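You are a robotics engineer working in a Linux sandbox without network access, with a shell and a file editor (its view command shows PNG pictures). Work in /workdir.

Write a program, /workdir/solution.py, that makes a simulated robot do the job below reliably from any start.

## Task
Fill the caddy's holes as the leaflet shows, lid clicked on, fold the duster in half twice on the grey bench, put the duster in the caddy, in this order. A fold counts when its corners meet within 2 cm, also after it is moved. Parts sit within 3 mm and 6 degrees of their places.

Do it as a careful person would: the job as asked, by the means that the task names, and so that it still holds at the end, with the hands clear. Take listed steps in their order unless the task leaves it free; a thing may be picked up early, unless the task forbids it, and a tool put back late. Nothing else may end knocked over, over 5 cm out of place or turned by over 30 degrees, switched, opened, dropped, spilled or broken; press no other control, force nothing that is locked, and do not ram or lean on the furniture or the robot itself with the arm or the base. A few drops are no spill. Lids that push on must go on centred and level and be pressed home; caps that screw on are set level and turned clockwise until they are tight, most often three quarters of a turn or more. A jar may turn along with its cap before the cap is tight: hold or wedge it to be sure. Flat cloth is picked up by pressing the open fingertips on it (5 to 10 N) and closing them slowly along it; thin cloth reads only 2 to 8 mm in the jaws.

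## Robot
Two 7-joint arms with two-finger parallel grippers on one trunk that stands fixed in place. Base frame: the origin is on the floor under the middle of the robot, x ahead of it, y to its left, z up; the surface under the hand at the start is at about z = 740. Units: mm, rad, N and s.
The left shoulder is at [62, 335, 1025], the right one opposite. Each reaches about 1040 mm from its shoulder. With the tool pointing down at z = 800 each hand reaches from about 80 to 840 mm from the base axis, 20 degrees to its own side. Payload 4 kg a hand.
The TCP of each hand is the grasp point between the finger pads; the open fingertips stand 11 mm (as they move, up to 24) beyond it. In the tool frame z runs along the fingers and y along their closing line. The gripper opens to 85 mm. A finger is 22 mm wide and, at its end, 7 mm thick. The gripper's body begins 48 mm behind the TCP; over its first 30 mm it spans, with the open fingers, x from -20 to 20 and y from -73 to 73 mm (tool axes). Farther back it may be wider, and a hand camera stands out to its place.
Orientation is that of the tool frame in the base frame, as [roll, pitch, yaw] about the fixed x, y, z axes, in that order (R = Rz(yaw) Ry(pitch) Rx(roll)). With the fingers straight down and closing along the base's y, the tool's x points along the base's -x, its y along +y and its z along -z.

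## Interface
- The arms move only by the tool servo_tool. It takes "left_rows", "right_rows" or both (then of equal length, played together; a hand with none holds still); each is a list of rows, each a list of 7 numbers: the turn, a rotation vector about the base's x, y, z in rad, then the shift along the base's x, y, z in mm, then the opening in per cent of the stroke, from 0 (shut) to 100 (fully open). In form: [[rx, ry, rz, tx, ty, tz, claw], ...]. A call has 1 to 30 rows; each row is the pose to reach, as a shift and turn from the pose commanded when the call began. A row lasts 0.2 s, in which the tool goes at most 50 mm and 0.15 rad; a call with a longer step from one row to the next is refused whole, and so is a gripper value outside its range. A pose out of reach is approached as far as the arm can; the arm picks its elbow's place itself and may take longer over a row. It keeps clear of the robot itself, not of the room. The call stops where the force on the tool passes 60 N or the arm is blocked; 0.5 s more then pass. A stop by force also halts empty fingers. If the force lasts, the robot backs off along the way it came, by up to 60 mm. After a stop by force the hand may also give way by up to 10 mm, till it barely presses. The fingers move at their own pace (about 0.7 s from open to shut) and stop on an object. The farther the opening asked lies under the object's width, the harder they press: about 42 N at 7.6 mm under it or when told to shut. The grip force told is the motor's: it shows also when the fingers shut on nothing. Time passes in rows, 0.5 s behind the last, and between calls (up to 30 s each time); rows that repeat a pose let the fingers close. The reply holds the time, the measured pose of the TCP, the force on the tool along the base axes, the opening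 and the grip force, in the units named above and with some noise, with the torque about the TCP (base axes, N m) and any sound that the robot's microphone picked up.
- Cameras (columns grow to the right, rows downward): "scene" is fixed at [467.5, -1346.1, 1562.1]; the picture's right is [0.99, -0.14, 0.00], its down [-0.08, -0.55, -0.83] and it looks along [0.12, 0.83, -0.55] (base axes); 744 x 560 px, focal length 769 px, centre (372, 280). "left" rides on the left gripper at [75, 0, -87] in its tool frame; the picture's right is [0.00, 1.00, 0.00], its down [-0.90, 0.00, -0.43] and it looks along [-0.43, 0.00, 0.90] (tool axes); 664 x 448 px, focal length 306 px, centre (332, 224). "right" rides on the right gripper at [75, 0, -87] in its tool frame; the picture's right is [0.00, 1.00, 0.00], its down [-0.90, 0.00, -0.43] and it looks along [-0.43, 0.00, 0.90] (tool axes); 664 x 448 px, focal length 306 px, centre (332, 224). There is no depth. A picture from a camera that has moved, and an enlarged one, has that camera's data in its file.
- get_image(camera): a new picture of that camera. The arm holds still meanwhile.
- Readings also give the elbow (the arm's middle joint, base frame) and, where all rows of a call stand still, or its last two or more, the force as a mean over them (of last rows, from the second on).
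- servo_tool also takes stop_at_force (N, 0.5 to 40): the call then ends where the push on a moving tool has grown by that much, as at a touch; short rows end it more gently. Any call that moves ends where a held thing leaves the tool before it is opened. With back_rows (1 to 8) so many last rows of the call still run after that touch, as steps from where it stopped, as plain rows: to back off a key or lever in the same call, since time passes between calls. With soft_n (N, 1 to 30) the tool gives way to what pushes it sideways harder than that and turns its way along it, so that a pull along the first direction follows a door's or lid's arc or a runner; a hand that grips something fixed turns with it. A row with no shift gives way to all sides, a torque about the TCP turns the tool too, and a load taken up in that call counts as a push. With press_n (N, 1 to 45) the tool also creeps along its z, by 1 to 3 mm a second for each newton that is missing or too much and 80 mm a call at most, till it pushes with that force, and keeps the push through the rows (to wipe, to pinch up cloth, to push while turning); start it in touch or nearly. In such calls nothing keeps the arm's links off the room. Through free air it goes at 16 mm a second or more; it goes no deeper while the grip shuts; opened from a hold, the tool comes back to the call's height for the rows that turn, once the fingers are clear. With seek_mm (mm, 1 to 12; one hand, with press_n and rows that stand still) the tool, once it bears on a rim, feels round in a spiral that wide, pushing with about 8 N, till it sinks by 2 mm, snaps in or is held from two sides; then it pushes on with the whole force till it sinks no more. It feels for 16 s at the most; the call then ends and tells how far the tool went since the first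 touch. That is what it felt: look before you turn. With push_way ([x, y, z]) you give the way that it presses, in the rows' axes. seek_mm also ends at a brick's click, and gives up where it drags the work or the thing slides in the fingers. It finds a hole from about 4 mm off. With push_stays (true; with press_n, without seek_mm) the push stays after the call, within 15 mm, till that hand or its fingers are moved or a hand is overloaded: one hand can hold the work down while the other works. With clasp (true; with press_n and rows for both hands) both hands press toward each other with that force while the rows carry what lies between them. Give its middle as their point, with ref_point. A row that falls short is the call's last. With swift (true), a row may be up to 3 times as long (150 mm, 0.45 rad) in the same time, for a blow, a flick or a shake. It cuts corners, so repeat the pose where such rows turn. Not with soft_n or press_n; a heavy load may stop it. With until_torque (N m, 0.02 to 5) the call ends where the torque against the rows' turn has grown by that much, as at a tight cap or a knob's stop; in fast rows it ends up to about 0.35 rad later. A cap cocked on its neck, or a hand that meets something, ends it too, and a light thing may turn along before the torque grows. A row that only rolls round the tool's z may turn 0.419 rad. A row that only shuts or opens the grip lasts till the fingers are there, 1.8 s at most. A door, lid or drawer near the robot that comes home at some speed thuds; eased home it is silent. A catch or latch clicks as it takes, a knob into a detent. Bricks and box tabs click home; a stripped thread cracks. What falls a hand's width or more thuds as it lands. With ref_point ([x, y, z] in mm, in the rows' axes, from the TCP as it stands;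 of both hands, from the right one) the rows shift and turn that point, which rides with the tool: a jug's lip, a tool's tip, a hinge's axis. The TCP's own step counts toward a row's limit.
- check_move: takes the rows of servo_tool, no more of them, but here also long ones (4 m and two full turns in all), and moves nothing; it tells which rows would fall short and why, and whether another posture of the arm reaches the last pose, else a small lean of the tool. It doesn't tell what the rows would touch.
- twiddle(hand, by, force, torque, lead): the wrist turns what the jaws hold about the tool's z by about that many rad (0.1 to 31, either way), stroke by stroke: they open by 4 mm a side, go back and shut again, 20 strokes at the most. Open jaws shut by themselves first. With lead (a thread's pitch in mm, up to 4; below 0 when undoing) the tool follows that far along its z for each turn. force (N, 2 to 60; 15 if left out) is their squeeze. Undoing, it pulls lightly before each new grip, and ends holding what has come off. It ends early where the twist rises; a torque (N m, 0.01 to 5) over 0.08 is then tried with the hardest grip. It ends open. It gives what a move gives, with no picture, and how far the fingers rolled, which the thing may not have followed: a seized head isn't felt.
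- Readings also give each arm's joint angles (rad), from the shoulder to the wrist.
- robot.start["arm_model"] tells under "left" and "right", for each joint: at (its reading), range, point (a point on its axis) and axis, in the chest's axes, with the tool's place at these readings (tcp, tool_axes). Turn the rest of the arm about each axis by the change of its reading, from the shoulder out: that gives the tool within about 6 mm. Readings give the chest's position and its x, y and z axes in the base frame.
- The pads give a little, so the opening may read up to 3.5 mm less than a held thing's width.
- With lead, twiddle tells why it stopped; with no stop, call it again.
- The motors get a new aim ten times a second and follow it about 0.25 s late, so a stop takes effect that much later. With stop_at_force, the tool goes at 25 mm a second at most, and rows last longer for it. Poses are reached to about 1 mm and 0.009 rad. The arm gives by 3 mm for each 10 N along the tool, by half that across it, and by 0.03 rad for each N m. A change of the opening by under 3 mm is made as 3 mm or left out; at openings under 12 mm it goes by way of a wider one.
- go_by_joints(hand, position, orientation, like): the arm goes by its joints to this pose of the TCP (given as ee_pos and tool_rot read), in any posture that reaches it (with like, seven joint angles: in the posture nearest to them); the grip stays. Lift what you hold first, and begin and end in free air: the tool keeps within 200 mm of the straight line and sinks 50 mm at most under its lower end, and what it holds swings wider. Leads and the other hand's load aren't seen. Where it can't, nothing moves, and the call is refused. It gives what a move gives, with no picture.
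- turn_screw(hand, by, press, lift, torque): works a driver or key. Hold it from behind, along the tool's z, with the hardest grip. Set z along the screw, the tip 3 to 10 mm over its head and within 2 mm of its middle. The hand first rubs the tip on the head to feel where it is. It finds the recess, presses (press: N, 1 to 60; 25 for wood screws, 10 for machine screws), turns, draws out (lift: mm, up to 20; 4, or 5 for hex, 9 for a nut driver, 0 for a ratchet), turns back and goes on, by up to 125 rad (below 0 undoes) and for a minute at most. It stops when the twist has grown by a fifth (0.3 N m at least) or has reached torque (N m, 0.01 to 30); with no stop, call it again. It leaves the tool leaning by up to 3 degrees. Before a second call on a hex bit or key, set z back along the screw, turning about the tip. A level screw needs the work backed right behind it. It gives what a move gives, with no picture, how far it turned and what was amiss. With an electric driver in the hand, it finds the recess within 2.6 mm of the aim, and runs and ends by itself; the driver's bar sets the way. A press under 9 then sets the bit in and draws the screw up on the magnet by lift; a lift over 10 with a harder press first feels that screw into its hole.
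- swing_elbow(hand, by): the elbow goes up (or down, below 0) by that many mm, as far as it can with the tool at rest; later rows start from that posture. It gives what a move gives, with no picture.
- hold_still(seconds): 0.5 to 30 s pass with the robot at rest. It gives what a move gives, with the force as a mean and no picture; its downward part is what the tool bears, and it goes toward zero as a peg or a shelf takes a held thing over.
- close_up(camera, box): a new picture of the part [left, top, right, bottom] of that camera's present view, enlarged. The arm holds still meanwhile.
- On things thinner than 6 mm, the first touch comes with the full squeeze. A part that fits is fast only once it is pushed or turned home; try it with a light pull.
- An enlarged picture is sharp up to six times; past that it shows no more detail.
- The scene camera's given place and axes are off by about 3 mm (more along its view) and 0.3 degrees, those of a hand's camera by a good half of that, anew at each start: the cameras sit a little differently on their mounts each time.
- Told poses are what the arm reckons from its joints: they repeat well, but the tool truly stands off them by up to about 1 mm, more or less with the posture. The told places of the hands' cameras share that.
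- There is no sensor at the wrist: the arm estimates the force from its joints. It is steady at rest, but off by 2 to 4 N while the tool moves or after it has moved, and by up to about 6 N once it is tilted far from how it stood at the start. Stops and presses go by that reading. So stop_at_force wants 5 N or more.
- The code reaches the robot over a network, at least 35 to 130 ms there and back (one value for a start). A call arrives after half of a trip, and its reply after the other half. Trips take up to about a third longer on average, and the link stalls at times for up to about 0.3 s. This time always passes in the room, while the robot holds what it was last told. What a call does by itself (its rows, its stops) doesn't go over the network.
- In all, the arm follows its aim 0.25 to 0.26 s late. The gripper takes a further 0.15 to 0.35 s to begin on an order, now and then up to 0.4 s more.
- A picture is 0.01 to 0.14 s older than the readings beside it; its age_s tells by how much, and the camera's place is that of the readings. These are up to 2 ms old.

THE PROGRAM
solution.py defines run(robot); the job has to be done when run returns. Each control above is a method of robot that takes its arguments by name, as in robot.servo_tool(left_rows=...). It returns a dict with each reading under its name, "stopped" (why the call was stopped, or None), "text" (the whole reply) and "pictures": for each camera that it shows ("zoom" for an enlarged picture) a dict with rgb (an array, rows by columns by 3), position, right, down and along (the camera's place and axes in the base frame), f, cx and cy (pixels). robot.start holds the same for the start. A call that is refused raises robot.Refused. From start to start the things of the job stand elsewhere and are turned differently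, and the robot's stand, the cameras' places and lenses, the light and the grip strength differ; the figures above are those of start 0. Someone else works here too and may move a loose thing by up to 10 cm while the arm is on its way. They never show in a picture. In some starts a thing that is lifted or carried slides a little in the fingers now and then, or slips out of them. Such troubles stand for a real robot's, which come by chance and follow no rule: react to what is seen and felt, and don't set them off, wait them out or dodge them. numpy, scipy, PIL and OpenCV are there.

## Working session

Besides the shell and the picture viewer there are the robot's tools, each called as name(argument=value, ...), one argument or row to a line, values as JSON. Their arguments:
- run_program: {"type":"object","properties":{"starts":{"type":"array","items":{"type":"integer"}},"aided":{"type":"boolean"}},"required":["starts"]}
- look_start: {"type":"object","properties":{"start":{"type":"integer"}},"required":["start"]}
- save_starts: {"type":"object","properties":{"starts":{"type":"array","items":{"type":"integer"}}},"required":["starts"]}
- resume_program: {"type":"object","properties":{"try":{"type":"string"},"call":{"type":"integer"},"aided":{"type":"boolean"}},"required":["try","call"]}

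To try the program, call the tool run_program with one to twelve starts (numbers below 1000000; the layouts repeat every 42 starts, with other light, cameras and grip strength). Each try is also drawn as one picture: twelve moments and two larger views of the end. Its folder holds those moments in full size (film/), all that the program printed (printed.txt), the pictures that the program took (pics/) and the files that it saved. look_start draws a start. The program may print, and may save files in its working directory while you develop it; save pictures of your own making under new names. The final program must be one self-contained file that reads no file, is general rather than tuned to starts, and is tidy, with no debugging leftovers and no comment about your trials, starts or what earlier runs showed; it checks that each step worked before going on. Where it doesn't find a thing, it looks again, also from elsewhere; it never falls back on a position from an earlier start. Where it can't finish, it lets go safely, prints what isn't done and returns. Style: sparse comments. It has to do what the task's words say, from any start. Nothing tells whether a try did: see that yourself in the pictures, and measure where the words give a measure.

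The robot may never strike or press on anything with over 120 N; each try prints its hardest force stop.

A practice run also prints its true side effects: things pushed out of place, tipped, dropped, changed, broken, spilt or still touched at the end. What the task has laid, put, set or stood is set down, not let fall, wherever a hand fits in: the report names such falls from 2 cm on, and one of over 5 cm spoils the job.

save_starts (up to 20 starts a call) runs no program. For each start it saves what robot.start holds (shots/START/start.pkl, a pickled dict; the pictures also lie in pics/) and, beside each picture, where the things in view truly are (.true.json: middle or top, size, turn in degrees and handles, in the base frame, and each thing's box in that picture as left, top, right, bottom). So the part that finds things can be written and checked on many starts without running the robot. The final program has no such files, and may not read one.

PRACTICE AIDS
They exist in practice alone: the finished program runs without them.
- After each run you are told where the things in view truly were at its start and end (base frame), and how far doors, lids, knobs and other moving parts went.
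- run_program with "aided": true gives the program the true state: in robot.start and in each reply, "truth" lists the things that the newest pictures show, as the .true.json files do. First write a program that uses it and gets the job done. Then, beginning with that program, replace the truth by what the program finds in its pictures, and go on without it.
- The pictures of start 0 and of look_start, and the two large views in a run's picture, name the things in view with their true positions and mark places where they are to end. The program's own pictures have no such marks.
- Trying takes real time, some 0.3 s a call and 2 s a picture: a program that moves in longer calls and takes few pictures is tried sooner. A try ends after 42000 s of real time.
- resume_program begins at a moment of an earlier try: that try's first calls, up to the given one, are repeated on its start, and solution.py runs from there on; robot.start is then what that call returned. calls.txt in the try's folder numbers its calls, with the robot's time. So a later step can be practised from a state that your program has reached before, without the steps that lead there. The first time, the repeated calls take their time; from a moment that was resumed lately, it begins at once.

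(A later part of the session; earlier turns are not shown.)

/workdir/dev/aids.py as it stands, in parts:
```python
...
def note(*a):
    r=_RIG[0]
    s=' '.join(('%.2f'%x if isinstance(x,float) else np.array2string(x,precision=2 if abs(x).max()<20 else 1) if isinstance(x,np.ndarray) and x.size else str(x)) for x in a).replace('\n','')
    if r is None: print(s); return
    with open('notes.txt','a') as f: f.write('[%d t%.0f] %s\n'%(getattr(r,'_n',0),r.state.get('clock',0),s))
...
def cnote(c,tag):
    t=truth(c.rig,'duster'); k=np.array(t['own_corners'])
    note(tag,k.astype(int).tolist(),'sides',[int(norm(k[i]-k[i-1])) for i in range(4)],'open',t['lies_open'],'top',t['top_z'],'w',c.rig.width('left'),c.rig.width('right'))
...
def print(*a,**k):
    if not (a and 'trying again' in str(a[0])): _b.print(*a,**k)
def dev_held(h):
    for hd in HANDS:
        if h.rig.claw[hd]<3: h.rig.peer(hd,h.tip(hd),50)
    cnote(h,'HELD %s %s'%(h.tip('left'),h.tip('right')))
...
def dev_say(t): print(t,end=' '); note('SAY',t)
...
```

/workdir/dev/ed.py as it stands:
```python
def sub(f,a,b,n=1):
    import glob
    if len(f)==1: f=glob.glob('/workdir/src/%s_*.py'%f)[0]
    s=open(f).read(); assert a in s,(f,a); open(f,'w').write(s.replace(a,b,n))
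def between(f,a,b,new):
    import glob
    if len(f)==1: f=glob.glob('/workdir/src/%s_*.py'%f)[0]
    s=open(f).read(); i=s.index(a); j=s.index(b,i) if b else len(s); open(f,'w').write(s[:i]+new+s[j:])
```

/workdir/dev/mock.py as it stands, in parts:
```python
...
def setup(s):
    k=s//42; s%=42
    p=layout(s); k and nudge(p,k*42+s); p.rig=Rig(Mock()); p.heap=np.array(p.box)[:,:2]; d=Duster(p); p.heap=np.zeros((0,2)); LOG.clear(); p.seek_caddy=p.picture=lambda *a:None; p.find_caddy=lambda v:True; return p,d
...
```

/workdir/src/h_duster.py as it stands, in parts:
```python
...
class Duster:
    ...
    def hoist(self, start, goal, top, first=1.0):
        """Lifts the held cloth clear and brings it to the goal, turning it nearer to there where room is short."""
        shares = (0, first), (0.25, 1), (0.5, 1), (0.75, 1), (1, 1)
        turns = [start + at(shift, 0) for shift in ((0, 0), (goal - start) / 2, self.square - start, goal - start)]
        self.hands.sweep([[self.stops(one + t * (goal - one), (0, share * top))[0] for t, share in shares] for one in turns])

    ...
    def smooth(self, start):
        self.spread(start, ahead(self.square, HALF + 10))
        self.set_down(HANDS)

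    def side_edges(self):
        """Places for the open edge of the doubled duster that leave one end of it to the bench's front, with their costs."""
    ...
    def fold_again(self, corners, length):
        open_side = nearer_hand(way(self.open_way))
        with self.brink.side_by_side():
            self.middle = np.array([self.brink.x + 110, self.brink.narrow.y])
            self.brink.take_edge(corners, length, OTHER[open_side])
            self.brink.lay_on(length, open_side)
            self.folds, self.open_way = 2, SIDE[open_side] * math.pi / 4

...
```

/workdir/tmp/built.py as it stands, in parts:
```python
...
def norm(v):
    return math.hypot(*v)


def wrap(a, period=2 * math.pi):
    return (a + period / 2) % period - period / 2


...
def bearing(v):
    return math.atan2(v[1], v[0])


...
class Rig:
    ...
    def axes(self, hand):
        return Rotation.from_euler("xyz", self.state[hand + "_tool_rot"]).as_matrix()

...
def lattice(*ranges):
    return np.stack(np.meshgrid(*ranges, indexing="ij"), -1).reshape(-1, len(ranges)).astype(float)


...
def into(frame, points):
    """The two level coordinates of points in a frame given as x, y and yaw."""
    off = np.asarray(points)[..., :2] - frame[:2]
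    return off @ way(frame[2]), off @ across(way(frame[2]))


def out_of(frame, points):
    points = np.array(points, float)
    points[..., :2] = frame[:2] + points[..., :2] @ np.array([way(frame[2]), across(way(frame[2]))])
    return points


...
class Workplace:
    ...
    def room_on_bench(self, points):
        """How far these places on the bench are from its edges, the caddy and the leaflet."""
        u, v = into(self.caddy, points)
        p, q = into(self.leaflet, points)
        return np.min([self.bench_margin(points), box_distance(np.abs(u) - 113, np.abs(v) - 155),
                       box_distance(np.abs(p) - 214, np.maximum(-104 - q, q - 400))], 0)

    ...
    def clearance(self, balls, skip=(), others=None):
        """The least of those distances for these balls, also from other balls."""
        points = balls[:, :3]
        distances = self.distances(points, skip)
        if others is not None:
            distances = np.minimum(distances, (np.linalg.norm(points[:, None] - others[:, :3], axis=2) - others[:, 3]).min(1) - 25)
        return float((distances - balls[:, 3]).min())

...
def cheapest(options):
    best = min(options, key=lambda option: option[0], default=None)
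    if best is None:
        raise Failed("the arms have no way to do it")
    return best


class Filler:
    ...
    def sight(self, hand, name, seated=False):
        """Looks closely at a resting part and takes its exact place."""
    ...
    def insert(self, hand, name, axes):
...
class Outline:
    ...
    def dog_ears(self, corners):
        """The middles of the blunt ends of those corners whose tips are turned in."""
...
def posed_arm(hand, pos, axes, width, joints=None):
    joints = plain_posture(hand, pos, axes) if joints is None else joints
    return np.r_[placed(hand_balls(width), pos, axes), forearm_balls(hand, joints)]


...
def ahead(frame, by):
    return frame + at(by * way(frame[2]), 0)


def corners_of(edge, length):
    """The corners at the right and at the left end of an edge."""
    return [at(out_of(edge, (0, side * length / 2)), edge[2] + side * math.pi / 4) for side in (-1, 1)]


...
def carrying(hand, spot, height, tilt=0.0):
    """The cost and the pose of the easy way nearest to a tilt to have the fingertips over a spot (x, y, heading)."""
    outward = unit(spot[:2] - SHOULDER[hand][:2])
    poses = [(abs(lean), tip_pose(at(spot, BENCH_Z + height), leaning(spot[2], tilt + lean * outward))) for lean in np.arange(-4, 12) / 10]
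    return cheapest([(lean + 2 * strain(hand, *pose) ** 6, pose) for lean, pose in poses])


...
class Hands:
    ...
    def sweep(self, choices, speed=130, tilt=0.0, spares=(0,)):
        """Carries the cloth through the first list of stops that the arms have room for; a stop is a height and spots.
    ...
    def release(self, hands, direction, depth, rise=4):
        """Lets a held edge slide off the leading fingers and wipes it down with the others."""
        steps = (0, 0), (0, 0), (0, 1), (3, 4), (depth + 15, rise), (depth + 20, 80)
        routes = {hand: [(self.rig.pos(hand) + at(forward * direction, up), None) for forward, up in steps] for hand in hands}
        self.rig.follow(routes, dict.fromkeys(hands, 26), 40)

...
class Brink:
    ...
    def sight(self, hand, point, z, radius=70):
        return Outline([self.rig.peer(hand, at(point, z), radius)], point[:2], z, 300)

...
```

```bash
cd /workdir && cat tmp/m2.py; cat tmp/p.py; ls runs/105_start464/pics | wc -l; grep -v ">>" runs/105_start464/notes.txt | awk -F'[][ ]' '$2>=240 && $2<=400' | cut -c1-220
```

```text
import sys; sys.path.insert(0,'/workdir/dev')
from mock import *
def one(s):
    p,d=setup(s); d.hold={hand: np.array([0, 140, -math.pi / 2]) * SIDE[hand] for hand in HANDS}
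    opts=sorted(d.side_edges(),key=lambda o:o[0]); out=[]
    seen=set()
    for c,edge,held,flip in opts:
        k=(np.sign(edge[2]),flip)
        if k in seen: continue
        seen.add(k)
        fw=way(edge[2]); h,spots=d.stops(held,((-DEPTH-3)*flip,9))[0]
        L=[math.degrees(math.asin(carrying(hand,spots[hand],h,-0.3*fw)[1][1][:2,2]@fw)) for hand in HANDS]
        out.append('%.1f s%+d f%+d y%d yaw%.2f L%d/%d'%(c,k[0],flip,edge[1],edge[2],*L))
    return '%d E%d '%(s,d.brink.x)+' | '.join(out[:3])
if __name__=='__main__':
    import multiprocessing as mp
    for r in mp.Pool(2).imap(one,range(42)): print(r)
import sys; sys.path.insert(0,'/workdir/dev')
from env import *
ims=[]
for a in sys.argv[3:]:
    if 'start' in a: r=a; V=runviews(r); continue
    lo,_,hi=a.partition('-')
    for n in range(int(lo),int(hi or lo)+1):
        if n in V:
            im=runview(r,n).rgb.copy(); cv2.putText(im,'%s %d'%(r[:3]+r[9:].rjust(3),n),(4,32),0,1.1,(255,0,255),2); ims.append(im)
sheet(ims,int(sys.argv[1]),int(sys.argv[2]))
470
[241 t466] scooped [1.7, 1.7]
[242 t469] high [[639, 152, 741], [494, 151, 907], [495, -153, 912], [630, -160, 741]] sides [312, 220, 304, 217] open 0.52 top 913.00 w 1.70 1.70
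[242 t469] X fold [635.4  54.2   1.8] -1
[243 t476] hang [[778, 142, 775], [765, 146, 1090], [472, 70, 1088], [473, 77, 777]] sides [311, 315, 302, 311] open 0.11 top 1092.00 w 1.70 1.70
[244 t481] trailed [[794, 92, 741], [818, -69, 894], [530, -149, 888], [520, -11, 741]] sides [292, 223, 298, 201] open 0.59 top 894.00 w 1.70 1.70
[245 t481] breadth 13.50
[246 t481] breadth 62.03
[246 t481] far [795.4  80. ] [503.2  -7.5] [ -14.6 -161.4] [-27.  143.3]
[246 t481] SAY EAR
[247 t486] span 275.38
[247 t486] hanging [[626, 149, 769], [616, 151, 1086], [617, -153, 1092], [648, -148, 789]] sides [298, 317, 304, 304] open 0.10 top 1094.00 w 1.70 1.70
[248 t492] FAULT right -4.07 [ 0.06  1.21 -0.58  0.77  0.68  0.89  1.05] 9 10
[248 t492] FAULT right -6.17 [ 0.01  1.29 -0.7   0.58  0.57  1.05  1.23] 8 9
[248 t492] FAULT right -6.31 [-0.09  1.31 -0.79  0.64  0.48  0.98  1.33] 10 11
[248 t492] FAULT right -6.67 [-0.2   1.37 -0.93  0.66  0.39  0.96  1.48] 10 11
[255 t504] LOOK 0 area 1.02 [[482, 155, 741], [798, 155, 741], [797, -157, 743], [487, -161, 741]] sides [316, 316, 312, 310] open 1.00 top 748.00 w 85.30 85.30
[255 t504] box [321.1 316.8] 0.98
[255 t504] CHECKPOINT f0_4
[255 t504] NEAT 0 [321.1 316.8] 0.98 True gap 0
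[255 t504] near edge 311.90 0.61 0.70 0.05 (0, 2) (3, 2)
[255 t504] breadth 19.41
[255 t504] breadth 25.59
[265 t519] drawn [[451, 158, 739], [767, 155, 741], [763, -158, 741], [455, -157, 732]] sides [315, 316, 313, 308] open 1.00 top 745.00 w 3.60 3.10
[268 t521] near 463.55 [449.5 141.8] [ 447.5 -136.3]
[271 t537] scooped [1.7, 1.7]
[272 t541] high [[494, 151, 911], [634, 150, 741], [632, -160, 741], [495, -156, 911]] sides [307, 220, 310, 218] open 0.51 top 911.00 w 1.70 1.70
[272 t541] X fold [635.4  54.2   1.8] -1
[273 t547] hang [[762, 146, 1093], [778, 122, 778], [469, 91, 773], [468, 67, 1085]] sides [304, 316, 310, 312] open 0.12 top 1093.00 w 1.70 1.70
[274 t552] trailed [[815, -69, 897], [780, 52, 741], [492, 20, 741], [526, -150, 887]] sides [300, 200, 289, 226] open 0.59 top 897.00 w 1.70 1.70
[275 t552] breadth 23.28
[276 t552] breadth 27.35
[276 t552] far [790.5  70.4] [494.3  20.4] [ -22.7 -154.3] [  2.2 145. ]
[276 t552] FAULT left 42.74 [ 0.17  0.95 -0.32  1.39  1.25 -0.12  1.44] 3 10
[276 t552] FAULT right 88.60 [ 0.19  0.68 -0.42  1.46  0.37  1.09 -0.49] 0 10
[276 t552] FAULT left 41.48 [-0.18  1.16 -0.77  1.42  1.12  0.02  1.93] 6 11
[276 t552] FAULT right 88.42 [ 0.17  0.66 -0.43  1.51  0.37  1.04 -0.48] 0 11
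[279 t556] HELD [781.7  49.6 755.4] [508.9   4.5 751.8] [[788, 63, 769], [776, 60, 741], [488, 22, 741], [486, 2, 762]] sides [308, 30, 290, 29] open 0.51 top 775.00 w 1.70 1.70
[281 t564] FAULT left 121.96 [-0.36  1.11 -0.86  1.34  0.05  0.42  2.87] 0 22
[281 t564] FAULT right 163.88 [ 0.65  0.69 -0.26  1.53  0.54  0.86 -1.02] 0 22
[281 t564] FAULT left 122.79 [-0.37  1.11 -0.87  1.35  0.05  0.41  2.88] 0 29
[281 t564] FAULT right 163.89 [ 0.66  0.7  -0.26  1.53  0.54  0.86 -1.03] 0 29
[281 t564] FAULT left 121.96 [-0.36  1.11 -0.86  1.34  0.05  0.42  2.87] 0 27
[281 t564] FAULT right 120.67 [ 0.66  0.68 -0.26  1.56  0.54  0.84 -1.04] 0 27
[281 t564] FAULT left 122.89 [-0.38  1.11 -0.87  1.36  0.06  0.4   2.89] 0 42
[281 t564] FAULT right 163.89 [ 0.66  0.7  -0.26  1.53  0.54  0.86 -1.03] 0 42
[281 t564] FAULT left 121.96 [-0.36  1.11 -0.86  1.34  0.05  0.42  2.87] 0 34
[281 t564] FAULT right 89.78 [ 0.66  0.68 -0.24  1.58  0.55  0.82 -1.06] 0 34
[281 t564] FAULT left 123.48 [-0.39  1.11 -0.87  1.35  0.07  0.43  2.91] 0 32
[283 t569] FAULT left 81.10 [-0.95  1.01 -1.11  1.82  0.11  0.41  3.14] 6 7
[291 t582] LOOK 1 area 0.51 [[776, 118, 743], [769, 79, 741], [485, 17, 741], [484, 13, 741]] sides [310, 39, 290, 4] open 0.52 top 752.00 w 85.30 85.30
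[291 t582] box [321.1 159.6] 0.97
[291 t582] CHECKPOINT f1_5
[291 t582] NEAT 1 [321.1 159.6] 0.97 True gap 39.67
[295 t589] SEEN 1 [781.2 121.4   1.1] 741.50 2.85 39.67
[298 t594] SEEN 1 [477.3  17.6   2.7] 741.50 3.61 39.67
[308 t630] drawn [[760, 84, 744], [745, 51, 741], [452, 77, 735], [450, 74, 734]] sides [310, 36, 294, 3] open 0.52 top 753.00 w 3.60 3.60
[311 t631] near 463.67 [445.7  62. ] [448.7 -36.4]
[314 t647] scooped [2.1, 2.1]
[315 t651] high [[625, 74, 743], [611, 41, 741], [493, 65, 906], [494, 61, 908]] sides [211, 35, 204, 4] open 0.26 top 909.00 w 2.10 2.10
[317 t651] far [638.6 -78.5] [628.1  71.2]
[320 t655] HELD [602.6  55.  761.8] [611.7 -42.8 761.4] [[628, 76, 746], [608, 37, 740], [604, 71, 773], [604, 67, 774]] sides [37, 44, 47, 4] open 0.26 top 776.00 w 2.10 2.10
[329 t682] LOOK 2 area 0.26 [[628, 77, 748], [609, 38, 741], [626, 73, 755], [633, 68, 759]] sides [15, 43, 41, 9] open 0.27 top 759.00 w 85.30 84.80
[329 t682] box [161.7 159.8] 0.97
[329 t682] CHECKPOINT f2_6
[329 t682] NEAT 2 [161.7 159.8] 0.97 True gap 43.94
[333 t690] SEEN 2 [635.1  78.8   0.9] 741.50 8.25 43.94
[335 t694] caddy [ 626.9 -340.8    3.2] 0.57
[335 t694] X stow right 0.00 [0.68 0.73] -1.00 0.00 0.00 -2.36
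[342 t714] drawn [[436, 0, 746], [476, 12, 741], [439, 1, 754], [439, 8, 758]] sides [14, 42, 40, 8] open 0.27 top 758.00 w 85.30 84.80
[345 t718] corner 462.55 [437.4   1.6]
[348 t731] scooped [2.3]
[349 t731] HELD [384.4 509.5 940.2] [465.1   2.2 756.6] [[455, 0, 775], [463, 8, 713], [455, 2, 777], [454, 10, 777]] sides [10, 63, 64, 8] open 0.26 top 777.00 w 85.30 2.30
[350 t735] hang [[572, 0, 1031], [529, -29, 767], [573, 1, 1032], [572, 10, 1032]] sides [10, 269, 270, 9] open 0.14 top 1032.00 w 85.30 2.30
[353 t740] caddy [ 628.2 -341.5    3.2] 0.50
[363 t762] LOOK 2 area 0.26 [[709, -299, 747], [567, -428, 746], [701, -297, 751], [711, -302, 752]] sides [6, 191, 187, 11] open 0.27 top 767.00 w 85.30 84.80
[363 t762] box [170.3 159.5] 0.94
[363 t762] CHECKPOINT f3_7
[363 t762] NEAT 3 [170.3 159.5] 0.94 True gap 191.85
[363 t762] NOT NEAT
[363 t762] PASS r 1.16 0 [(2, 65)] | [ 661.1 -348.7   -0.8] [ 792.8 -141.4   -0.8]
[368 t781] shut [5.2]
[369 t783] pinched [2.1] [-0.0]
[369 t783] lifted [[711, -308, 747], [566, -409, 748], [683, -329, 755], [709, -325, 754]] sides [18, 176, 141, 26] open 0.23 top 801.00 w 61.90 2.10
[369 t783] SAY L
[376 t802] LOOK 0 area 0.33 GLANCE [[609, 73, 741], [695, 39, 746], [818, -114, 762], [746, -47, 741]] sides [182, 92, 196, 100] open 0.32 top 795.00 w 85.30 2.10
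[376 t802] PASS l 2.35 0 [(0, 90)] | [706.3 -79.6   0.9] [775.4   0.    0. ]
[381 t815] shut [8.0]
[382 t817] pinched [3.6] [0.0]
[382 t817] lifted [[570, 20, 741], [661, 20, 741], [817, -114, 763], [756, -55, 748]] sides [200, 91, 206, 86] open 0.25 top 801.00 w 3.60 2.10
[382 t817] SAY k2
[389 t829] pulls 214.59 234.59 [0.25 0.75 0.95 1.8  2.55 4.25]
[389 t829] span 224.59
[389 t829] hanging [[548, 165, 1031], [620, 89, 1029], [605, -120, 1050], [628, 25, 969]] sides [172, 104, 210, 167] open 0.20 top 1107.00 w 3.60 2.10
[396 t848] LOOK 0 area 0.28 GLANCE [[705, 147, 747], [838, 92, 759], [821, -114, 743], [716, 20, 741]] sides [127, 144, 207, 170] open 0.28 top 815.00 w 3.60 85.30
[396 t848] SAY L
```

```bash
cd /workdir && python3 tmp/p.py 3 560 105_start464 275-278 290 295 && python3 tmp/m2.py
```

```text
0 E415 3.3 s-1 f+1 y-96 yaw-1.32 L5/-17 | 3.3 s+1 f+1 y96 yaw1.32 L-17/5 | 3.5 s+1 f-1 y-5 yaw1.82 L-34/-17
1 E215 1.8 s+1 f+1 y96 yaw1.32 L-14/-12 | 2.2 s+1 f-1 y54 yaw1.82 L-28/-17 | 2.3 s-1 f-1 y5 yaw-1.82 L-17/-29
2 E465 4.0 s-1 f-1 y5 yaw-1.82 L-17/-36 | 4.3 s+1 f+1 y156 yaw1.32 L-17/14 | 4.8 s+1 f-1 y54 yaw1.82 L-32/-17
3 E215 1.8 s-1 f+1 y-96 yaw-1.32 L-12/-14 | 1.8 s+1 f+1 y96 yaw1.32 L-14/-12 | 2.2 s+1 f-1 y54 yaw1.82 L-28/-17
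4 E365 2.7 s+1 f+1 y96 yaw1.32 L-17/2 | 3.0 s-1 f+1 y-96 yaw-1.32 L2/-17 | 3.0 s+1 f-1 y54 yaw1.82 L-30/-17
5 E315 2.1 s-1 f+1 y-96 yaw-1.32 L-4/-17 | 2.1 s+1 f+1 y96 yaw1.32 L-17/-4 | 2.7 s+1 f-1 y54 yaw1.82 L-31/-17
6 E315 2.1 s-1 f+1 y-96 yaw-1.32 L-4/-17 | 2.1 s+1 f+1 y96 yaw1.32 L-17/-4 | 2.7 s+1 f-1 y54 yaw1.82 L-31/-17
7 E265 1.9 s-1 f+1 y-96 yaw-1.32 L-8/-17 | 1.9 s+1 f+1 y96 yaw1.32 L-17/-8 | 2.4 s+1 f-1 y54 yaw1.82 L-28/-17
8 E415 3.3 s-1 f+1 y-96 yaw-1.32 L5/-17 | 3.3 s+1 f+1 y96 yaw1.32 L-17/5 | 3.5 s+1 f-1 y-5 yaw1.82 L-34/-17
9 E215 1.8 s+1 f+1 y96 yaw1.32 L-14/-12 | 2.2 s+1 f-1 y54 yaw1.82 L-28/-17 | 2.3 s-1 f-1 y5 yaw-1.82 L-17/-29
10 E315 2.1 s-1 f+1 y-96 yaw-1.32 L-4/-17 | 2.1 s+1 f+1 y96 yaw1.32 L-17/-4 | 2.7 s+1 f-1 y54 yaw1.82 L-31/-17
11 E415 3.3 s+1 f+1 y96 yaw1.32 L-17/5 | 3.5 s-1 f-1 y5 yaw-1.82 L-17/-34 | 3.6 s+1 f-1 y54 yaw1.82 L-32/-17
12 E265 1.9 s-1 f+1 y-96 yaw-1.32 L-8/-17 | 1.9 s+1 f+1 y96 yaw1.32 L-17/-8 | 2.4 s+1 f-1 y54 yaw1.82 L-28/-17
13 E365 2.7 s-1 f+1 y-96 yaw-1.32 L2/-17 | 2.7 s+1 f+1 y96 yaw1.32 L-17/2 | 3.0 s+1 f-1 y54 yaw1.82 L-30/-17
14 E415 3.3 s+1 f+1 y96 yaw1.32 L-17/5 | 3.5 s-1 f-1 y5 yaw-1.82 L-17/-34 | 3.6 s+1 f-1 y54 yaw1.82 L-32/-17
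15 E465 3.9 s+1 f+1 y96 yaw1.32 L-17/8 | 4.0 s+1 f-1 y54 yaw1.82 L-32/-17 | 4.0 s-1 f-1 y5 yaw-1.82 L-17/-36
16 E315 2.1 s-1 f+1 y-96 yaw-1.32 L-4/-17 | 2.1 s+1 f+1 y96 yaw1.32 L-17/-4 | 2.7 s+1 f-1 y54 yaw1.82 L-31/-17
17 E315 2.1 s+1 f+1 y96 yaw1.32 L-17/-4 | 2.7 s+1 f-1 y54 yaw1.82 L-31/-17 | 2.8 s-1 f-1 y5 yaw-1.82 L-17/-32
18 E215 1.8 s-1 f+1 y-96 yaw-1.32 L-12/-14 | 1.8 s+1 f+1 y96 yaw1.32 L-14/-12 | 2.2 s+1 f-1 y54 yaw1.82 L-28/-17
19 E265 1.9 s-1 f+1 y-96 yaw-1.32 L-8/-17 | 1.9 s+1 f+1 y96 yaw1.32 L-17/-8 | 2.4 s+1 f-1 y54 yaw1.82 L-28/-17
20 E365 2.5 s+1 f+1 y136 yaw1.32 L-17/3 | 3.2 s-1 f-1 y45 yaw-1.82 L-17/-35 | 3.6 s+1 f-1 y94 yaw1.82 L-29/-17
21 E315 2.1 s-1 f+1 y-96 yaw-1.32 L-4/-17 | 2.1 s+1 f+1 y96 yaw1.32 L-17/-4 | 2.7 s+1 f-1 y54 yaw1.82 L-31/-17
22 E365 2.5 s+1 f+1 y136 yaw1.32 L-17/3 | 3.2 s-1 f-1 y45 yaw-1.82 L-17/-36 | 3.6 s+1 f-1 y94 yaw1.82 L-29/-17
23 E315 2.1 s-1 f+1 y-96 yaw-1.32 L-4/-17 | 2.1 s+1 f+1 y96 yaw1.32 L-17/-4 | 2.7 s+1 f-1 y54 yaw1.82 L-31/-17
24 E365 3.0 s+1 f+1 y178 yaw1.57 L-17/4 | 3.2 s-1 f-1 y82 yaw-1.57 L-17/-32 | 5.3 s+1 f-1 y154 yaw1.82 L-27/-17
25 E415 3.3 s-1 f+1 y-96 yaw-1.32 L5/-17 | 3.3 s+1 f+1 y96 yaw1.32 L-17/5 | 3.5 s+1 f-1 y-5 yaw1.82 L-34/-17
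26 E365 2.7 s-1 f+1 y-96 yaw-1.32 L2/-17 | 3.0 s+1 f-1 y54 yaw1.82 L-30/-17 | 3.3 s-1 f-1 y5 yaw-1.82 L-17/-35
27 E315 2.1 s-1 f+1 y-96 yaw-1.32 L-4/-17 | 2.4 s+1 f+1 y96 yaw1.32 L-17/-4 | 2.7 s+1 f-1 y54 yaw1.82 L-31/-17
28 E365 2.7 s-1 f+1 y-96 yaw-1.32 L2/-17 | 2.7 s+1 f+1 y96 yaw1.32 L-17/2 | 3.0 s+1 f-1 y54 yaw1.82 L-30/-17
29 E265 1.9 s-1 f+1 y-96 yaw-1.32 L-8/-17 | 1.9 s+1 f+1 y96 yaw1.32 L-17/-8 | 2.4 s+1 f-1 y54 yaw1.82 L-28/-17
30 E365 2.7 s-1 f+1 y-96 yaw-1.32 L2/-17 | 2.7 s+1 f+1 y96 yaw1.32 L-17/2 | 3.0 s+1 f-1 y54 yaw1.82 L-30/-17
31 E265 1.9 s+1 f+1 y156 yaw1.32 L-17/-3 | 2.5 s-1 f-1 y42 yaw-1.57 L-17/-30 | 2.8 s-1 f+1 y-36 yaw-1.32 L-13/-17
32 E265 1.9 s-1 f+1 y-96 yaw-1.32 L-8/-17 | 1.9 s+1 f+1 y96 yaw1.32 L-17/-8 | 2.4 s+1 f-1 y54 yaw1.82 L-28/-17
33 E465 3.9 s+1 f+1 y96 yaw1.32 L-17/8 | 4.0 s+1 f-1 y54 yaw1.82 L-32/-17 | 4.0 s-1 f-1 y-54 yaw-1.82 L-17/-32
34 E315 2.2 s-1 f+1 y-96 yaw-1.32 L-4/-17 | 2.7 s+1 f-1 y54 yaw1.82 L-31/-17 | 3.7 s+1 f+1 y138 yaw1.57 L-17/-2
35 E415 3.5 s-1 f-1 y5 yaw-1.82 L-17/-34 | 3.8 s+1 f+1 y156 yaw1.32 L-17/11 | 5.8 s+1 f-1 y18 yaw1.57 L-28/-17
36 E315 2.4 s-1 f+1 y-156 yaw-1.32 L4/-17 | 3.0 s+1 f-1 y-65 yaw1.82 L-33/-17 | 3.6 s-1 f-1 y-114 yaw-1.82 L-17/-26
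37 E315 2.1 s-1 f+1 y-96 yaw-1.32 L-4/-17 | 2.1 s+1 f+1 y96 yaw1.32 L-17/-4 | 2.7 s+1 f-1 y54 yaw1.82 L-31/-17
38 E315 2.1 s+1 f+1 y96 yaw1.32 L-17/-4 | 2.4 s-1 f+1 y-96 yaw-1.32 L-4/-17 | 2.7 s+1 f-1 y54 yaw1.82 L-31/-17
39 E215 1.8 s-1 f+1 y-96 yaw-1.32 L-12/-14 | 1.8 s+1 f+1 y96 yaw1.32 L-14/-12 | 2.2 s+1 f-1 y54 yaw1.82 L-28/-17
40 E365 2.7 s+1 f+1 y96 yaw1.32 L-17/2 | 3.0 s+1 f-1 y54 yaw1.82 L-30/-17 | 3.3 s-1 f-1 y5 yaw-1.82 L-17/-34
41 E365 2.7 s-1 f+1 y-96 yaw-1.32 L2/-17 | 2.7 s+1 f+1 y96 yaw1.32 L-17/2 | 3.0 s+1 f-1 y54 yaw1.82 L-30/-17
```

View /workdir/tmp/a.png

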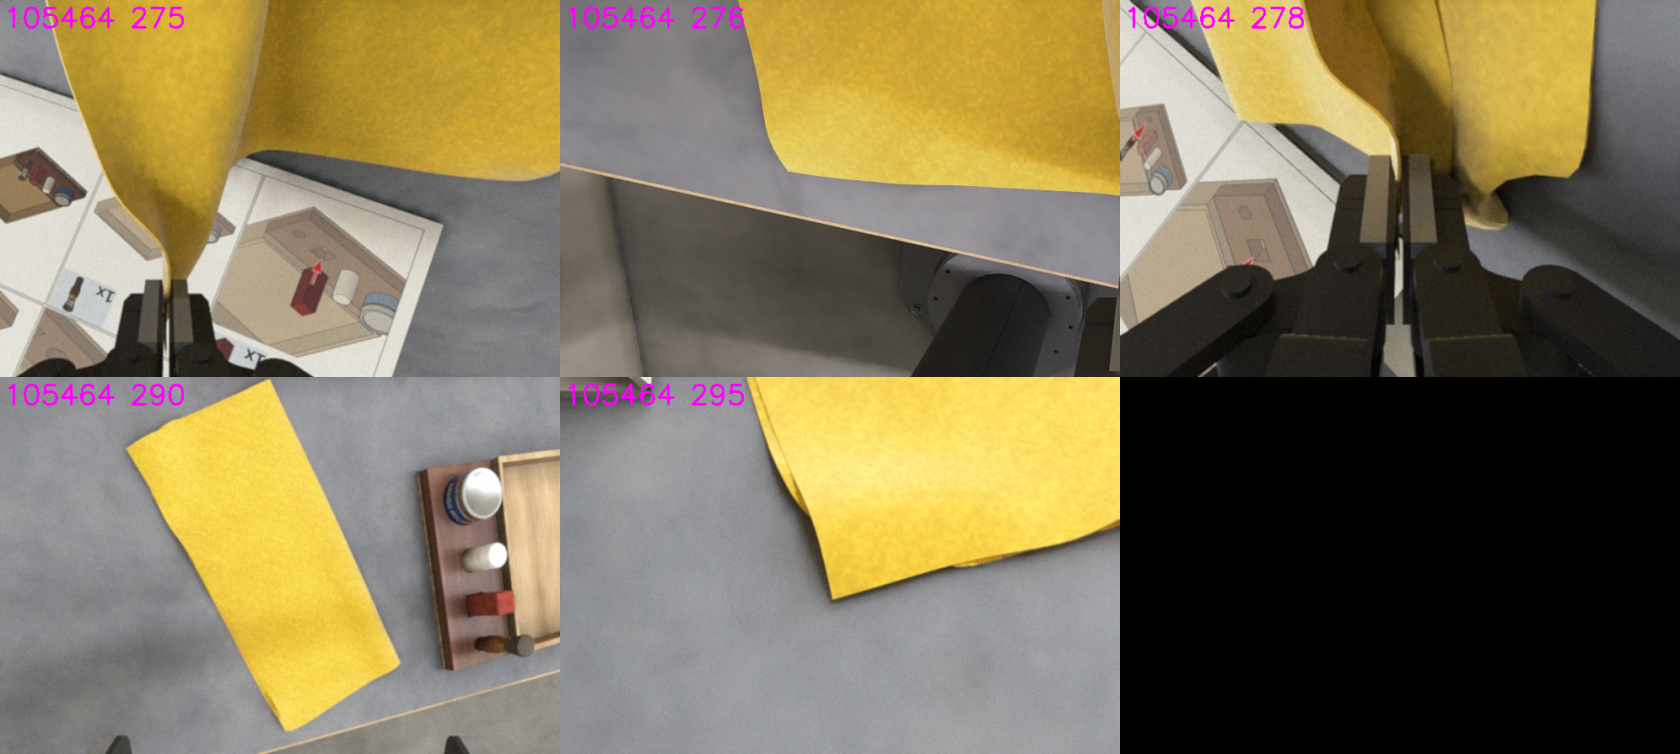

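```bash
cd /workdir && cp -r src tmp/src_105 && python3 - <<'E'
import sys; sys.path.insert(0,'dev')
from ed import *
between('h','    def side_edges(self):','    def fold_again(','''    def side_edges(self):
        """Places for the open edge of the doubled duster that leave one end of it to the bench's front, with their costs."""
        brink = self.brink
        for back, aside, yaw, side in itertools.product((15, 60), range(-120, 121, 60), (-0.25, 0, 0.25), (1, -1)):
            strip = ahead(np.array([brink.x + back + 100 * abs(yaw), brink.narrow.y + aside, yaw]), HALF)
            edge = ahead(strip + side * QUARTER, HALF / 2)
            room = self.place.room_on_bench(out_of(edge, lattice(np.linspace(-HALF, 65, 4), np.linspace(-HALF, HALF, 5)))).min()
            shear = max(0, abs(aside + 300 * yaw) - 45)
            cost = back / 200 + abs(aside) / 200 + shear / 25 + 3 * abs(yaw) + (max(0, 14 - room) / 14) ** 2
            cost += 9 * (cost > 4 or room < -14) + sum(norm((edge - other) * [1, 1, 100]) < 20 for other in self.balked_folds)
            forward, stops = way(edge[2]), self.stops(edge, (55, CLOTH - 6), (-190, 180), (-DEPTH, 9))
            for (height, spots), hand in itertools.product(stops, HANDS) if cost < 9 else ():
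                effort, (pos, axes) = carrying(hand, spots[hand], height, -0.3 * forward * (height < 100))
                cost += effort / 2 + max(0, 10 - self.place.clearance(posed_arm(hand, pos, axes, 26))) / 4
                cost += 5 * max(0, abs(axes[:2, 2] @ forward + 0.25) - 0.25) * (height < 100)
            yield cost, edge

    def fold(self, start):
        """Hangs the held duster, trails its lower half onto the bench and lays the held corners on the others."""
        hands, brink = self.hands, self.brink
        edge = cheapest(self.side_edges())[1]
        note("X fold", edge, 1)
        self.balked_folds.append(edge)
        self.hoist(start, ahead(edge, 55), CLOTH + 19)
        cnote(self, "hang")
        hands.sweep([self.stops(edge, (55, CLOTH - 6), (25, CLOTH - 56), (-130, 200), (-182, 180), (-170, 132))], 90)
        self.middle, forward = ahead(edge, -HALF / 2)[:2], way(edge[2])
        cnote(self, "trailed")
        ends, ears = [], []
        for hand, corner in zip(HANDS[::-1], corners_of(edge, CLOTH)):
            with contextlib.suppress(Failed):
                outline = brink.sight(hand, corner, CLOTH_Z, 90)
                ends.append(outline.corner(corner, 60))
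                ears += outline.dog_ears([corner])
        note("far", *ends, *[np.array(into(edge, end)) for end in ends])
        if len(ends) < 2 or (ears or into(edge, ends)[0].min() < -27) and self.ears <= MOST_EARS:
            dev_say("EAR")
            self.ears += 3 - self.ears % 3
            self.balked_folds.pop()
            return self.smooth(ahead(edge, -170))
        lower = at(np.mean(ends, 0), edge[2] + wrap(bearing(ends[1] - ends[0]) - math.pi / 2 - edge[2]))
        hands.sweep([self.stops(lower, (-105, 108), (-55, 58), (-DEPTH - 3, 9))], 70, -0.3 * forward)
        self.folds, self.open_way, self.ears = 1, edge[2], 0
        self.balked_folds.pop()
        dev_held(hands)
        hands.release(HANDS, forward, DEPTH)

''')
E
cat > tmp/m2.py <<'E'
import sys; sys.path.insert(0,'/workdir/dev')
from mock import *
def one(s):
    p,d=setup(s); d.hold={hand: np.array([0, 140, -math.pi / 2]) * SIDE[hand] for hand in HANDS}
    opts=sorted(d.side_edges(),key=lambda o:o[0]); out=[]
    for c,edge in opts[:3]:
        fw=way(edge[2]); h,spots=d.stops(edge,((-DEPTH-3),9))[0]
        L=[math.degrees(math.asin(carrying(hand,spots[hand],h,-0.3*fw)[1][1][:2,2]@fw)) for hand in HANDS]
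        out.append('%.1f x%d y%d yaw%.2f L%d/%d'%(c,edge[0]-d.brink.x,edge[1],edge[2],*L))
    return '%d E%d '%(s,d.brink.x)+' | '.join(out[:3])
if __name__=='__main__':
    import multiprocessing as mp
    for r in mp.Pool(2).imap(one,[int(a) for a in sys.argv[1:]] or range(42)): print(r)
E
python3 tmp/m2.py 2 11 14 15 24 33 35 36; cat tmp/f1.py; cat tmp/seen2.py
```

```text
2 E465 4.3 x210 y156 yaw1.32 L-17/14 | 5.8 x210 y96 yaw1.32 L-17/8 | 6.4 x171 y138 yaw1.57 L-17/3
11 E415 3.3 x210 y96 yaw1.32 L-17/5 | 3.7 x210 y156 yaw1.32 L-17/11 | 4.5 x210 y36 yaw1.32 L-17/0
14 E415 3.3 x210 y96 yaw1.32 L-17/5 | 3.7 x210 y156 yaw1.32 L-17/11 | 4.1 x255 y96 yaw1.32 L-17/8
15 E465 3.9 x210 y96 yaw1.32 L-17/8 | 4.1 x210 y-96 yaw-1.32 L8/-17 | 4.3 x210 y156 yaw1.32 L-17/14
24 E365 3.0 x171 y178 yaw1.57 L-17/4 | 3.6 x210 y196 yaw1.32 L-17/13 | 3.7 x171 y238 yaw1.57 L-17/9
33 E465 3.9 x210 y96 yaw1.32 L-17/8 | 4.3 x210 y156 yaw1.32 L-17/14 | 5.0 x255 y96 yaw1.32 L-17/14
35 E415 3.8 x210 y156 yaw1.32 L-17/11 | 4.5 x210 y96 yaw1.32 L-17/5 | 5.3 x171 y138 yaw1.57 L-17/1
36 E315 2.4 x210 y-156 yaw-1.32 L4/-17 | 2.8 x171 y-138 yaw-1.57 L-2/-17 | 3.0 x171 y-198 yaw-1.57 L1/-17
import sys,re,glob,json,math,numpy as np
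R=[]
for f in sorted(glob.glob('runs/%s_*/notes.txt'%sys.argv[1])):
    run=f.split('/')[1]; T={int(l.split()[0]):l for l in open(f.replace('notes','trace'))}; yaw=None
    for l in open(f):
        if m:=re.search(r'X fold \[(.*)\] (\S+)',l): yaw=float(m[1].split()[2]); flip=m[2]
        if 'NEAT' in l: yaw=None
        if yaw is not None and (m:=re.match(r'\[(\d+) t\d+\] HELD \[(.*?)\] \[(.*?)\] (\[\[.*\]\])',l)):
            n=int(m[1]); K=np.array(json.loads(m[4])); t=T[n+1]; K2=np.array(json.loads(re.search(r'C(\[\[.*\]\])',t)[1])); fw=np.array([math.cos(yaw),math.sin(yaw)])
            L=[np.array(x.split(),float) for x in re.findall(r'lean\[(.*?)\]',t)]
            for h,tip,ln in zip('lr',(m[2],m[3]),L):
                tip=np.array(tip.split(),float); i=np.argsort(np.linalg.norm(K[:,:2]-tip[:2],axis=1))[:2]; lo,hi=i[np.argsort(K[i,2])]
                R.append((ln@fw,'%s %s lean %d/%d tipz %d flap %d over %d side %d z %d'%(run[1:].replace('start',''),h,ln@fw,ln@[fw[1],-fw[0]],tip[2]-740,K[hi,2]-tip[2],(K2[hi]-K2[lo])[:2]@fw,(K2[hi]-K2[lo])[:2]@[fw[1],-fw[0]],K2[hi,2]-740)))
print('\n'.join(' | '.join(r[1] for r in sorted(R)[i:i+2]) for i in range(0,len(R),2)))
import sys,re; sys.path.insert(0,'/workdir/dev')
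from env import *
D=pickle.load(open('tmp/seen.pkl','rb')); R=[]
for key,(pic,cast,op,c,z,k,folds) in D.items():
    v=View(pic,cast); v.open=op.astype(np.float32)
    g=np.linalg.norm(k[:,None]-k,axis=2).max(); e=corner_gap(v,c,z); R.append((e-g,key,g,e,folds,v,c,z,k))
R.sort(key=lambda r:r[0]); print(' '.join('%d/%d'%(r[2],r[3]) for r in R))
ims=[]
for _,key,g,e,folds,v,c,z,k in R[:8]+R[-4:]:
    steps=np.arange(-30,60,0.25); fr=c+[0,0,0.75*math.pi]
    px=v.project(out_of(fr,lattice(steps,steps,[z]))).reshape(len(steps),-1,2); im=sample(v.rgb,px).copy()
    for q in k:
        a,b=into(fr,v.on_level(v.project(q),z)); cv2.circle(im,(int((b+30)*4),int((a+30)*4)),3,(255,0,0),-1)
    cv2.putText(im,'%s %d f%d t%d e%d'%(key[0][1:].replace('start',''),key[1],folds,g,e),(3,16),0,0.55,(255,0,255),2); ims.append(im)
sheet(ims,4,360)
```

```bash
cd /workdir && for r in runs/104_* runs/105_*; do echo "$r: $(head -c 700 $r/printed.txt | tr '\n' ' ')"; done; grep -h TROUBLE runs/104_*/notes.txt runs/105_*/notes.txt | cut -d']' -f2 | sort | uniq -c | sort -rn
```

```text
runs/104_start421: filled | 0:0.17 C 0.40 k2 0.48 k1 0.42 k2 0.34 k2 0.61 0:0.64 NARROW 0:0.94 1:28 (2) (32) (12) C 0.44 k2 0.30 k2 0.36 k1 0.36 0:0.37 
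runs/104_start422: filled | 0:0.21 C 0.40 k2 0.35 k1 0.62 0:0.60 C 0.69 0:0.70 C 0.65 0:0.68 C 0.66 0:0.68 C 0.66 0:0.70 C 0.67 0:0.69 C 0.66 0:0.67 C 0.65 0:0.67 C 0.60 0:0.64 
runs/104_start429: filled | 0:0.18 C 0.28 k2 0.46 0:0.49 C 0.38 k2 0.59 0:0.64 C 0.60 0:0.60 C 0.33 0:0.36 C 0.26 k2 0.21 L 0.38 k1 0.42 0:0.48 
runs/104_start434: filled | 0:0.20 C 0.39 0:0.43 C 0.34 0:0.38 C 0.64 0:0.66 C 0.84 0:0.86 1:3 (6) (2) 2:7 (9) 3:7 (2) 
runs/104_start435: filled | 0:0.17 C 0.22 L 0.16 k2 0.29 L 0.25 k2 0.37 k1 0.35 k2 0.42 0:0.42 C 0.61 0:0.62 C 0.75 0:0.77 0:0.47 C 0.63 0:0.63 
runs/104_start436: filled | 0:0.19 C 0.21 L 0.29 k2 0.50 k1 0.71 0:0.76 1:9 (11) (2) 2:13 (14) 3:16 (15) 
runs/104_start437: filled | 0:0.20 C 0.43 k2 0.52 k1 0.59 0:0.57 C 0.67 0:0.70 NARROW 0:0.88 TURN C 0.84 0:0.85 1:7 (2) (8) 2:8 (8) 3:11 (12) 
runs/104_start440: filled | 0:0.19 C 0.28 L 0.30 k2 0.37 k1 0.26 L 0.36 k2 0.43 k1 0.65 0:0.63 1:15 C 0.30 L 0.27 k2 0.27 L 0.30 k2 0.31 0:0.31 
runs/104_start444: filled | 0:0.20 C 0.49 k2 0.37 k1 0.84 0:0.86 EAR 0:1.01 1:14 (12) (4) 2:37 L 0.38 k2 0.27 L 0.28 k2 0.34 k2 0.58 0:0.58 C 0.73 0:0.75 
runs/104_start453: Stopping: the stick was not found. Not done: the stick is not in its place. Not done: the bar is not in its place. Not done: the brush is not in its place. Not done: the duster does not lie folded twice in the caddy. 
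runs/104_start455: filled | 0:0.18 C 0.41 k2 0.66 0:0.65 C 0.86 0:0.87 1:9 (10) (9) 2:6 (7) 3:14 (9) 
runs/104_start458: filled | 0:0.20 C 0.37 k2 0.58 0:0.60 C 0.42 k2 0.44 k1 0.40 k2 0.23 L 0.22 k2 0.26 k2 0.24 0:0.27 C 0:0.27 
runs/105_start462: filled | 0:0.18 C 0.47 k2 0.63 0:0.63 C 0.83 0:0.87 0:0.86 1:33 (20) (19) C 0.29 L 0.25 k2 0.23 L 0.24 k2 0.41 0:0.37 C 0.52 0:0.53 C 0.69 0:0.71 1:7 (2) (2) 2:10 (13) 3:11 (12) 
runs/105_start464: filled | 0:0.21 C 0.31 k2 0.30 L 0.41 k1 0.82 0:0.84 EAR 0:1.01 EAR 0:1.02 1:39 (3) (4) 2:43 (8) 3:191 L 0.33 k2 0.28 L 0.28 k2 0.26 k2 0.37 k1 0.31 k2 0.26 0:0.26 L 0.30 k2 0.70 0:0.71 C 0.86 0:0.87 EAR 0:1.02 1:20 C 0.50 k2 0.70 0:0.72 NARROW 0:0.89 TURN C 0.80 0:0.82 EAR 0:1.02 EAR 0:1.03 EAR 0:1.02 C 0.77 0:0.83 EAR 0:1.02 1:28 C 0.21 L 0.17 k2 0.18 L 0.20 k2 0.22 0:0.22 
runs/105_start465: filled | 0:0.17 C 0.19 L 0.25 k2 0.39 0:0.43 C 0.39 0:0.40 C 0.38 0:0.37 L 0.30 k2 0.39 k1 0.45 k2 0.41 k1 0.53 0:0.54 TURN C 0.56 0:0.57 C 0.63 0:0.63 C 0.57 0:0.60 C 0.47 k2 0.40 k1 0.46 k2 0.29 L 0.29 k2 0.47 k1 0.66 0:0.66 EAR 0:0.97 N 0:0.99 EAR 0:0.95 N 0:1.00 N 0:0.99 C 0.68 0:0.70 NARROW 0:0.95 TURN C 0.78 0:0.80 N 0:0.81 C 0.71 0:0.73 N 0:0.75 C 0.66 0:0.66 0:0.67 NARROW 0:1.00 0:0.98 C 0.74 0:0.77 0:0.80 0:0.84 0:0.85 C 0.87 0:0.87 
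runs/105_start466: filled | 0:0.17 C 0.35 k2 0.45 k1 0.67 0:0.66 C 0.78 0:0.80 1:3 (4) (2) 2:8 (10) 3:13 (7) 
runs/105_start469: filled | 0:0.18 C 0.37 k2 0.50 k1 0.63 0:0.67 C 0.81 0:0.83 EAR 0:1.01 1:3 (2) (3) 2:7 (6) 3:6 (9) 
runs/105_start470: filled | 0:0.24 C 0.20 L 0.33 k2 0.51 0:0.54 C 0.86 0:0.87 1:7 (2) (2) 2:9 (10) 3:13 (9) 
runs/105_start477: filled | 0:0.17 C 0.25 k2 0.25 L 0.39 k1 0.73 0:0.74 1:11 (9) (3) 2:10 (10) 3:11 (13) 
runs/105_start480: filled | 0:0.18 C 0.54 0:0.56 C 0.60 0:0.62 C 0.72 0:0.77 EAR 0:0.75 1:3 (4) (2) 2:7 (9) 3:7 (9) 
runs/105_start486: filled | 0:0.20 C 0.51 k2 0.51 k1 0.53 0:0.51 C 0.81 0:0.85 1:49 C 0.41 0:0.39 C 0.56 0:0.54 C 0.65 0:0.67 TURN C 0:0.66 TURN C 0.56 0:0.59 NARROW 0:0.88 TURN C 0.83 0:0.81 1:8 (3) (12) 2:7 (7) 3:7 (8) 
runs/105_start488: filled | 0:0.21 C 0.26 k2 0.26 L 0.23 k2 0.24 k2 0.22 0:0.25 L 0.29 k2 0.23 L 0.24 k2 0.32 k2 0.47 k1 0.63 0:0.61 C 0.25 k2 0.48 k1 0.34 0:0.33 C 0.28 L 0.27 k2 0.34 k2 0.21 L 0.44 k1 0.58 0:0.56 C 0.84 0:0.87 N 0:0.86 N 0:0.86 C 0.70 0:0.71 NARROW 0:0.87 TURN C 0.79 0:0.80 1:13 (16) (2) 2:16 (18) 3:21 (18) 
runs/105_start493: filled | 0:0.23 C 0.34 k2 0.35 k2 0.46 k1 0.63 0:0.62 0:0.28 C 0.29 k2 0.39 k1 0.43 k2 0.49 k1 0.78 0:0.80 1:8 (10) (8) 2:9 (10) 3:11 (11) 
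runs/105_start495: filled | 0:0.19 C 0.39 k2 0.47 k1 0.59 0:0.58 C 0.69 0:0.72 NARROW 0:0.87 TURN C 0.80 0:0.81 EAR 0:1.00 0:0.98 1:22 (29) (27) C 0.51 k2 0.35 k1 0.80 0:0.81 C 0.84 0:0.88 EAR 0:1.01 EAR 0:1.00 C 0.77 0:0.83 EAR 0:1.00 EAR 0:1.01 0:0.99 C 0.84 0:0.88 NARROW 0:1.01 0:0.99 0:0.98 C 0.80 0:0.82 1:7 (15) (21) (21) C 0.26 L 0.25 k2 0.28 L 0.25 k2 0.23 0:0.27 L 0.42 k2 0.83 0:0.85 EAR 0:1.01 1:13 (5) (6) 2:13 (13) 3:8 (10) 
      8  TROUBLE the load left the fingers
      7  TROUBLE the duster's edge did not come into the jaws
      5  TROUBLE the duster is not in the jaws
      4  TROUBLE the stick is not where it was
      2  TROUBLE the hands did not reach their places
      1  TROUBLE the lid is not in the jaws
      1  TROUBLE the lid did not go into its hole
      1  TROUBLE the duster's corner is not where it should be
      1  TROUBLE the duster does not stand out flat over the edge
      1  TROUBLE the can is not where it was
      1  TROUBLE the caddy is not where it was
      1  TROUBLE the arms have no way to do it
      1  TROUBLE no hand can take the stick
```

```bash
cd /workdir && grep -h SEEN runs/09[4-9]_*/notes.txt runs/10[0-5]_*/notes.txt | awk '{print $4, $(NF-1), $NF}' | awk '$1==2{printf "%d/%d ", $3+0.5, $2+0.5}' ; echo; grep -v ">>" runs/105_start495/notes.txt | awk -F'[][ ]' '($2>=335 && $2<=400)' | cut -c1-200
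```

```text
13/13 12/14 16/15 18/32 18/29 12/13 14/15 9/10 9/9 9/8 10/10 5/6 11/11 9/10 8/6 10/11 8/7 15/14 12/12 9/8 12/12 13/13 12/13 5/6 8/9 7/11 16/16 17/17 15/16 18/16 15/17 7/8 8/10 10/12 8/9 13/14 12/14 15/16 12/11 13/14 14/16 16/12 18/17 13/11 11/9 8/7 16/13 38/17 9/10 11/12 12/14 11/13 8/9 8/2 14/14 17/15 8/8 11/12 6/7 15/9 10/13 11/12 44/8 8/10 14/7 8/6 6/9 9/10 13/9 10/10 12/13 8/9 7/9 8/7 7/8 16/18 22/18 9/10 11/11 13/13 9/10 
[339 t666] LOOK 0 area 1.00 [[529, -160, 741], [841, -160, 741], [841, 155, 741], [525, 154, 741]] sides [314, 312, 315, 316] open 1.00 top 747.00 w 85.10 85.10
[339 t666] box [316.  313.3] 0.98
[339 t666] CHECKPOINT f0_6
[339 t666] NEAT 0 [316.  313.3] 0.98 True gap 0
[339 t666] near edge 309.17 0.95 1.03 0.11 (3, 4) (0, 1)
[339 t666] breadth 16.76
[339 t666] breadth 24.67
[349 t682] drawn [[453, -156, 733], [765, -158, 741], [767, 157, 741], [451, 158, 734]] sides [314, 312, 315, 316] open 1.00 top 745.00 w 4.00 3.50
[352 t684] near 463.86 [448.4 137.9] [ 447.9 -134.7]
[356 t702] scooped [1.5, 14.3]
[364 t714] TROUBLE the duster's edge did not come into the jaws
[375 t725] LOOK 0 area 0.98 [[489, -158, 741], [791, -164, 741], [803, 154, 741], [498, 159, 741]] sides [317, 302, 318, 305] open 0.99 top 753.00 w 84.70 85.10
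[375 t725] box [308.9 317.2] 0.97
[375 t725] CHECKPOINT f0_7
[375 t725] NEAT 0 [308.9 317.2] 0.97 True gap 0
[375 t725] near edge 313.27 0.77 0.92 0.09 (3, 3) (0, 3)
[375 t725] breadth 19.79
[375 t725] breadth 21.45
[385 t743] drawn [[454, -156, 723], [759, -159, 741], [762, 158, 741], [448, 157, 729]] sides [313, 305, 317, 314] open 1.00 top 745.00 w 4.00 2.90
[388 t745] near 464.36 [444.4 130.5] [ 445.3 -130.6]
[391 t756] scooped [1.5, 2.0]
[392 t760] high [[496, -144, 886], [629, -163, 742], [630, 150, 741], [496, 141, 911]] sides [286, 196, 313, 216] open 0.48 top 911.00 w 1.50 2.00
[392 t760] X fold [636.2  54.2   1.8] -1
[393 t766] hang [[489, 75, 1064], [466, 88, 790], [778, 139, 783], [754, 145, 1096]] sides [275, 275, 316, 313] open 0.11 top 1096.00 w 1.50 2.00
[394 t772] trailed [[544, -144, 864], [482, -3, 741], [783, 91, 741], [807, -69, 896]] sides [275, 197, 315, 224] open 0.58 top 896.00 w 1.50 2.00
[395 t772] breadth 14.80
[396 t772] breadth 23.80
[396 t772] far [784.8  75.2] [483.4  -5.3] [ -16.3 -149.2] [-19.8 162.8]
[396 t772] FAULT left 123.03 [ 0.21  0.93 -0.24  1.43  1.13 -0.18  1.42] 3 11
[396 t772] FAULT right 118.31 [ 0.2   0.69 -0.4   1.44  0.36  1.1  -0.44] 0 11
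[396 t772] FAULT left 122.43 [-0.15  1.11 -0.67  1.48  1.05 -0.08  1.84] 6 11
[396 t772] FAULT right 118.50 [ 0.18  0.66 -0.41  1.49  0.35  1.04 -0.43] 0 11
[396 t772] FAULT left 121.16 [-0.29  1.32 -1.11  1.37  1.03  0.12  2.1 ] 4 12
[396 t772] FAULT right 118.21 [ 0.15  0.65 -0.42  1.51  0.34  1.01 -0.41] 0 12
[399 t776] HELD [765.5  49.9 757.5] [512.5 -16.9 751.4] [[508, -19, 741], [480, 3, 741], [789, 84, 741], [770, 65, 770]] sides [276, 35, 319, 39] open 0.51 top 774.00 w 1.50 2.00
```

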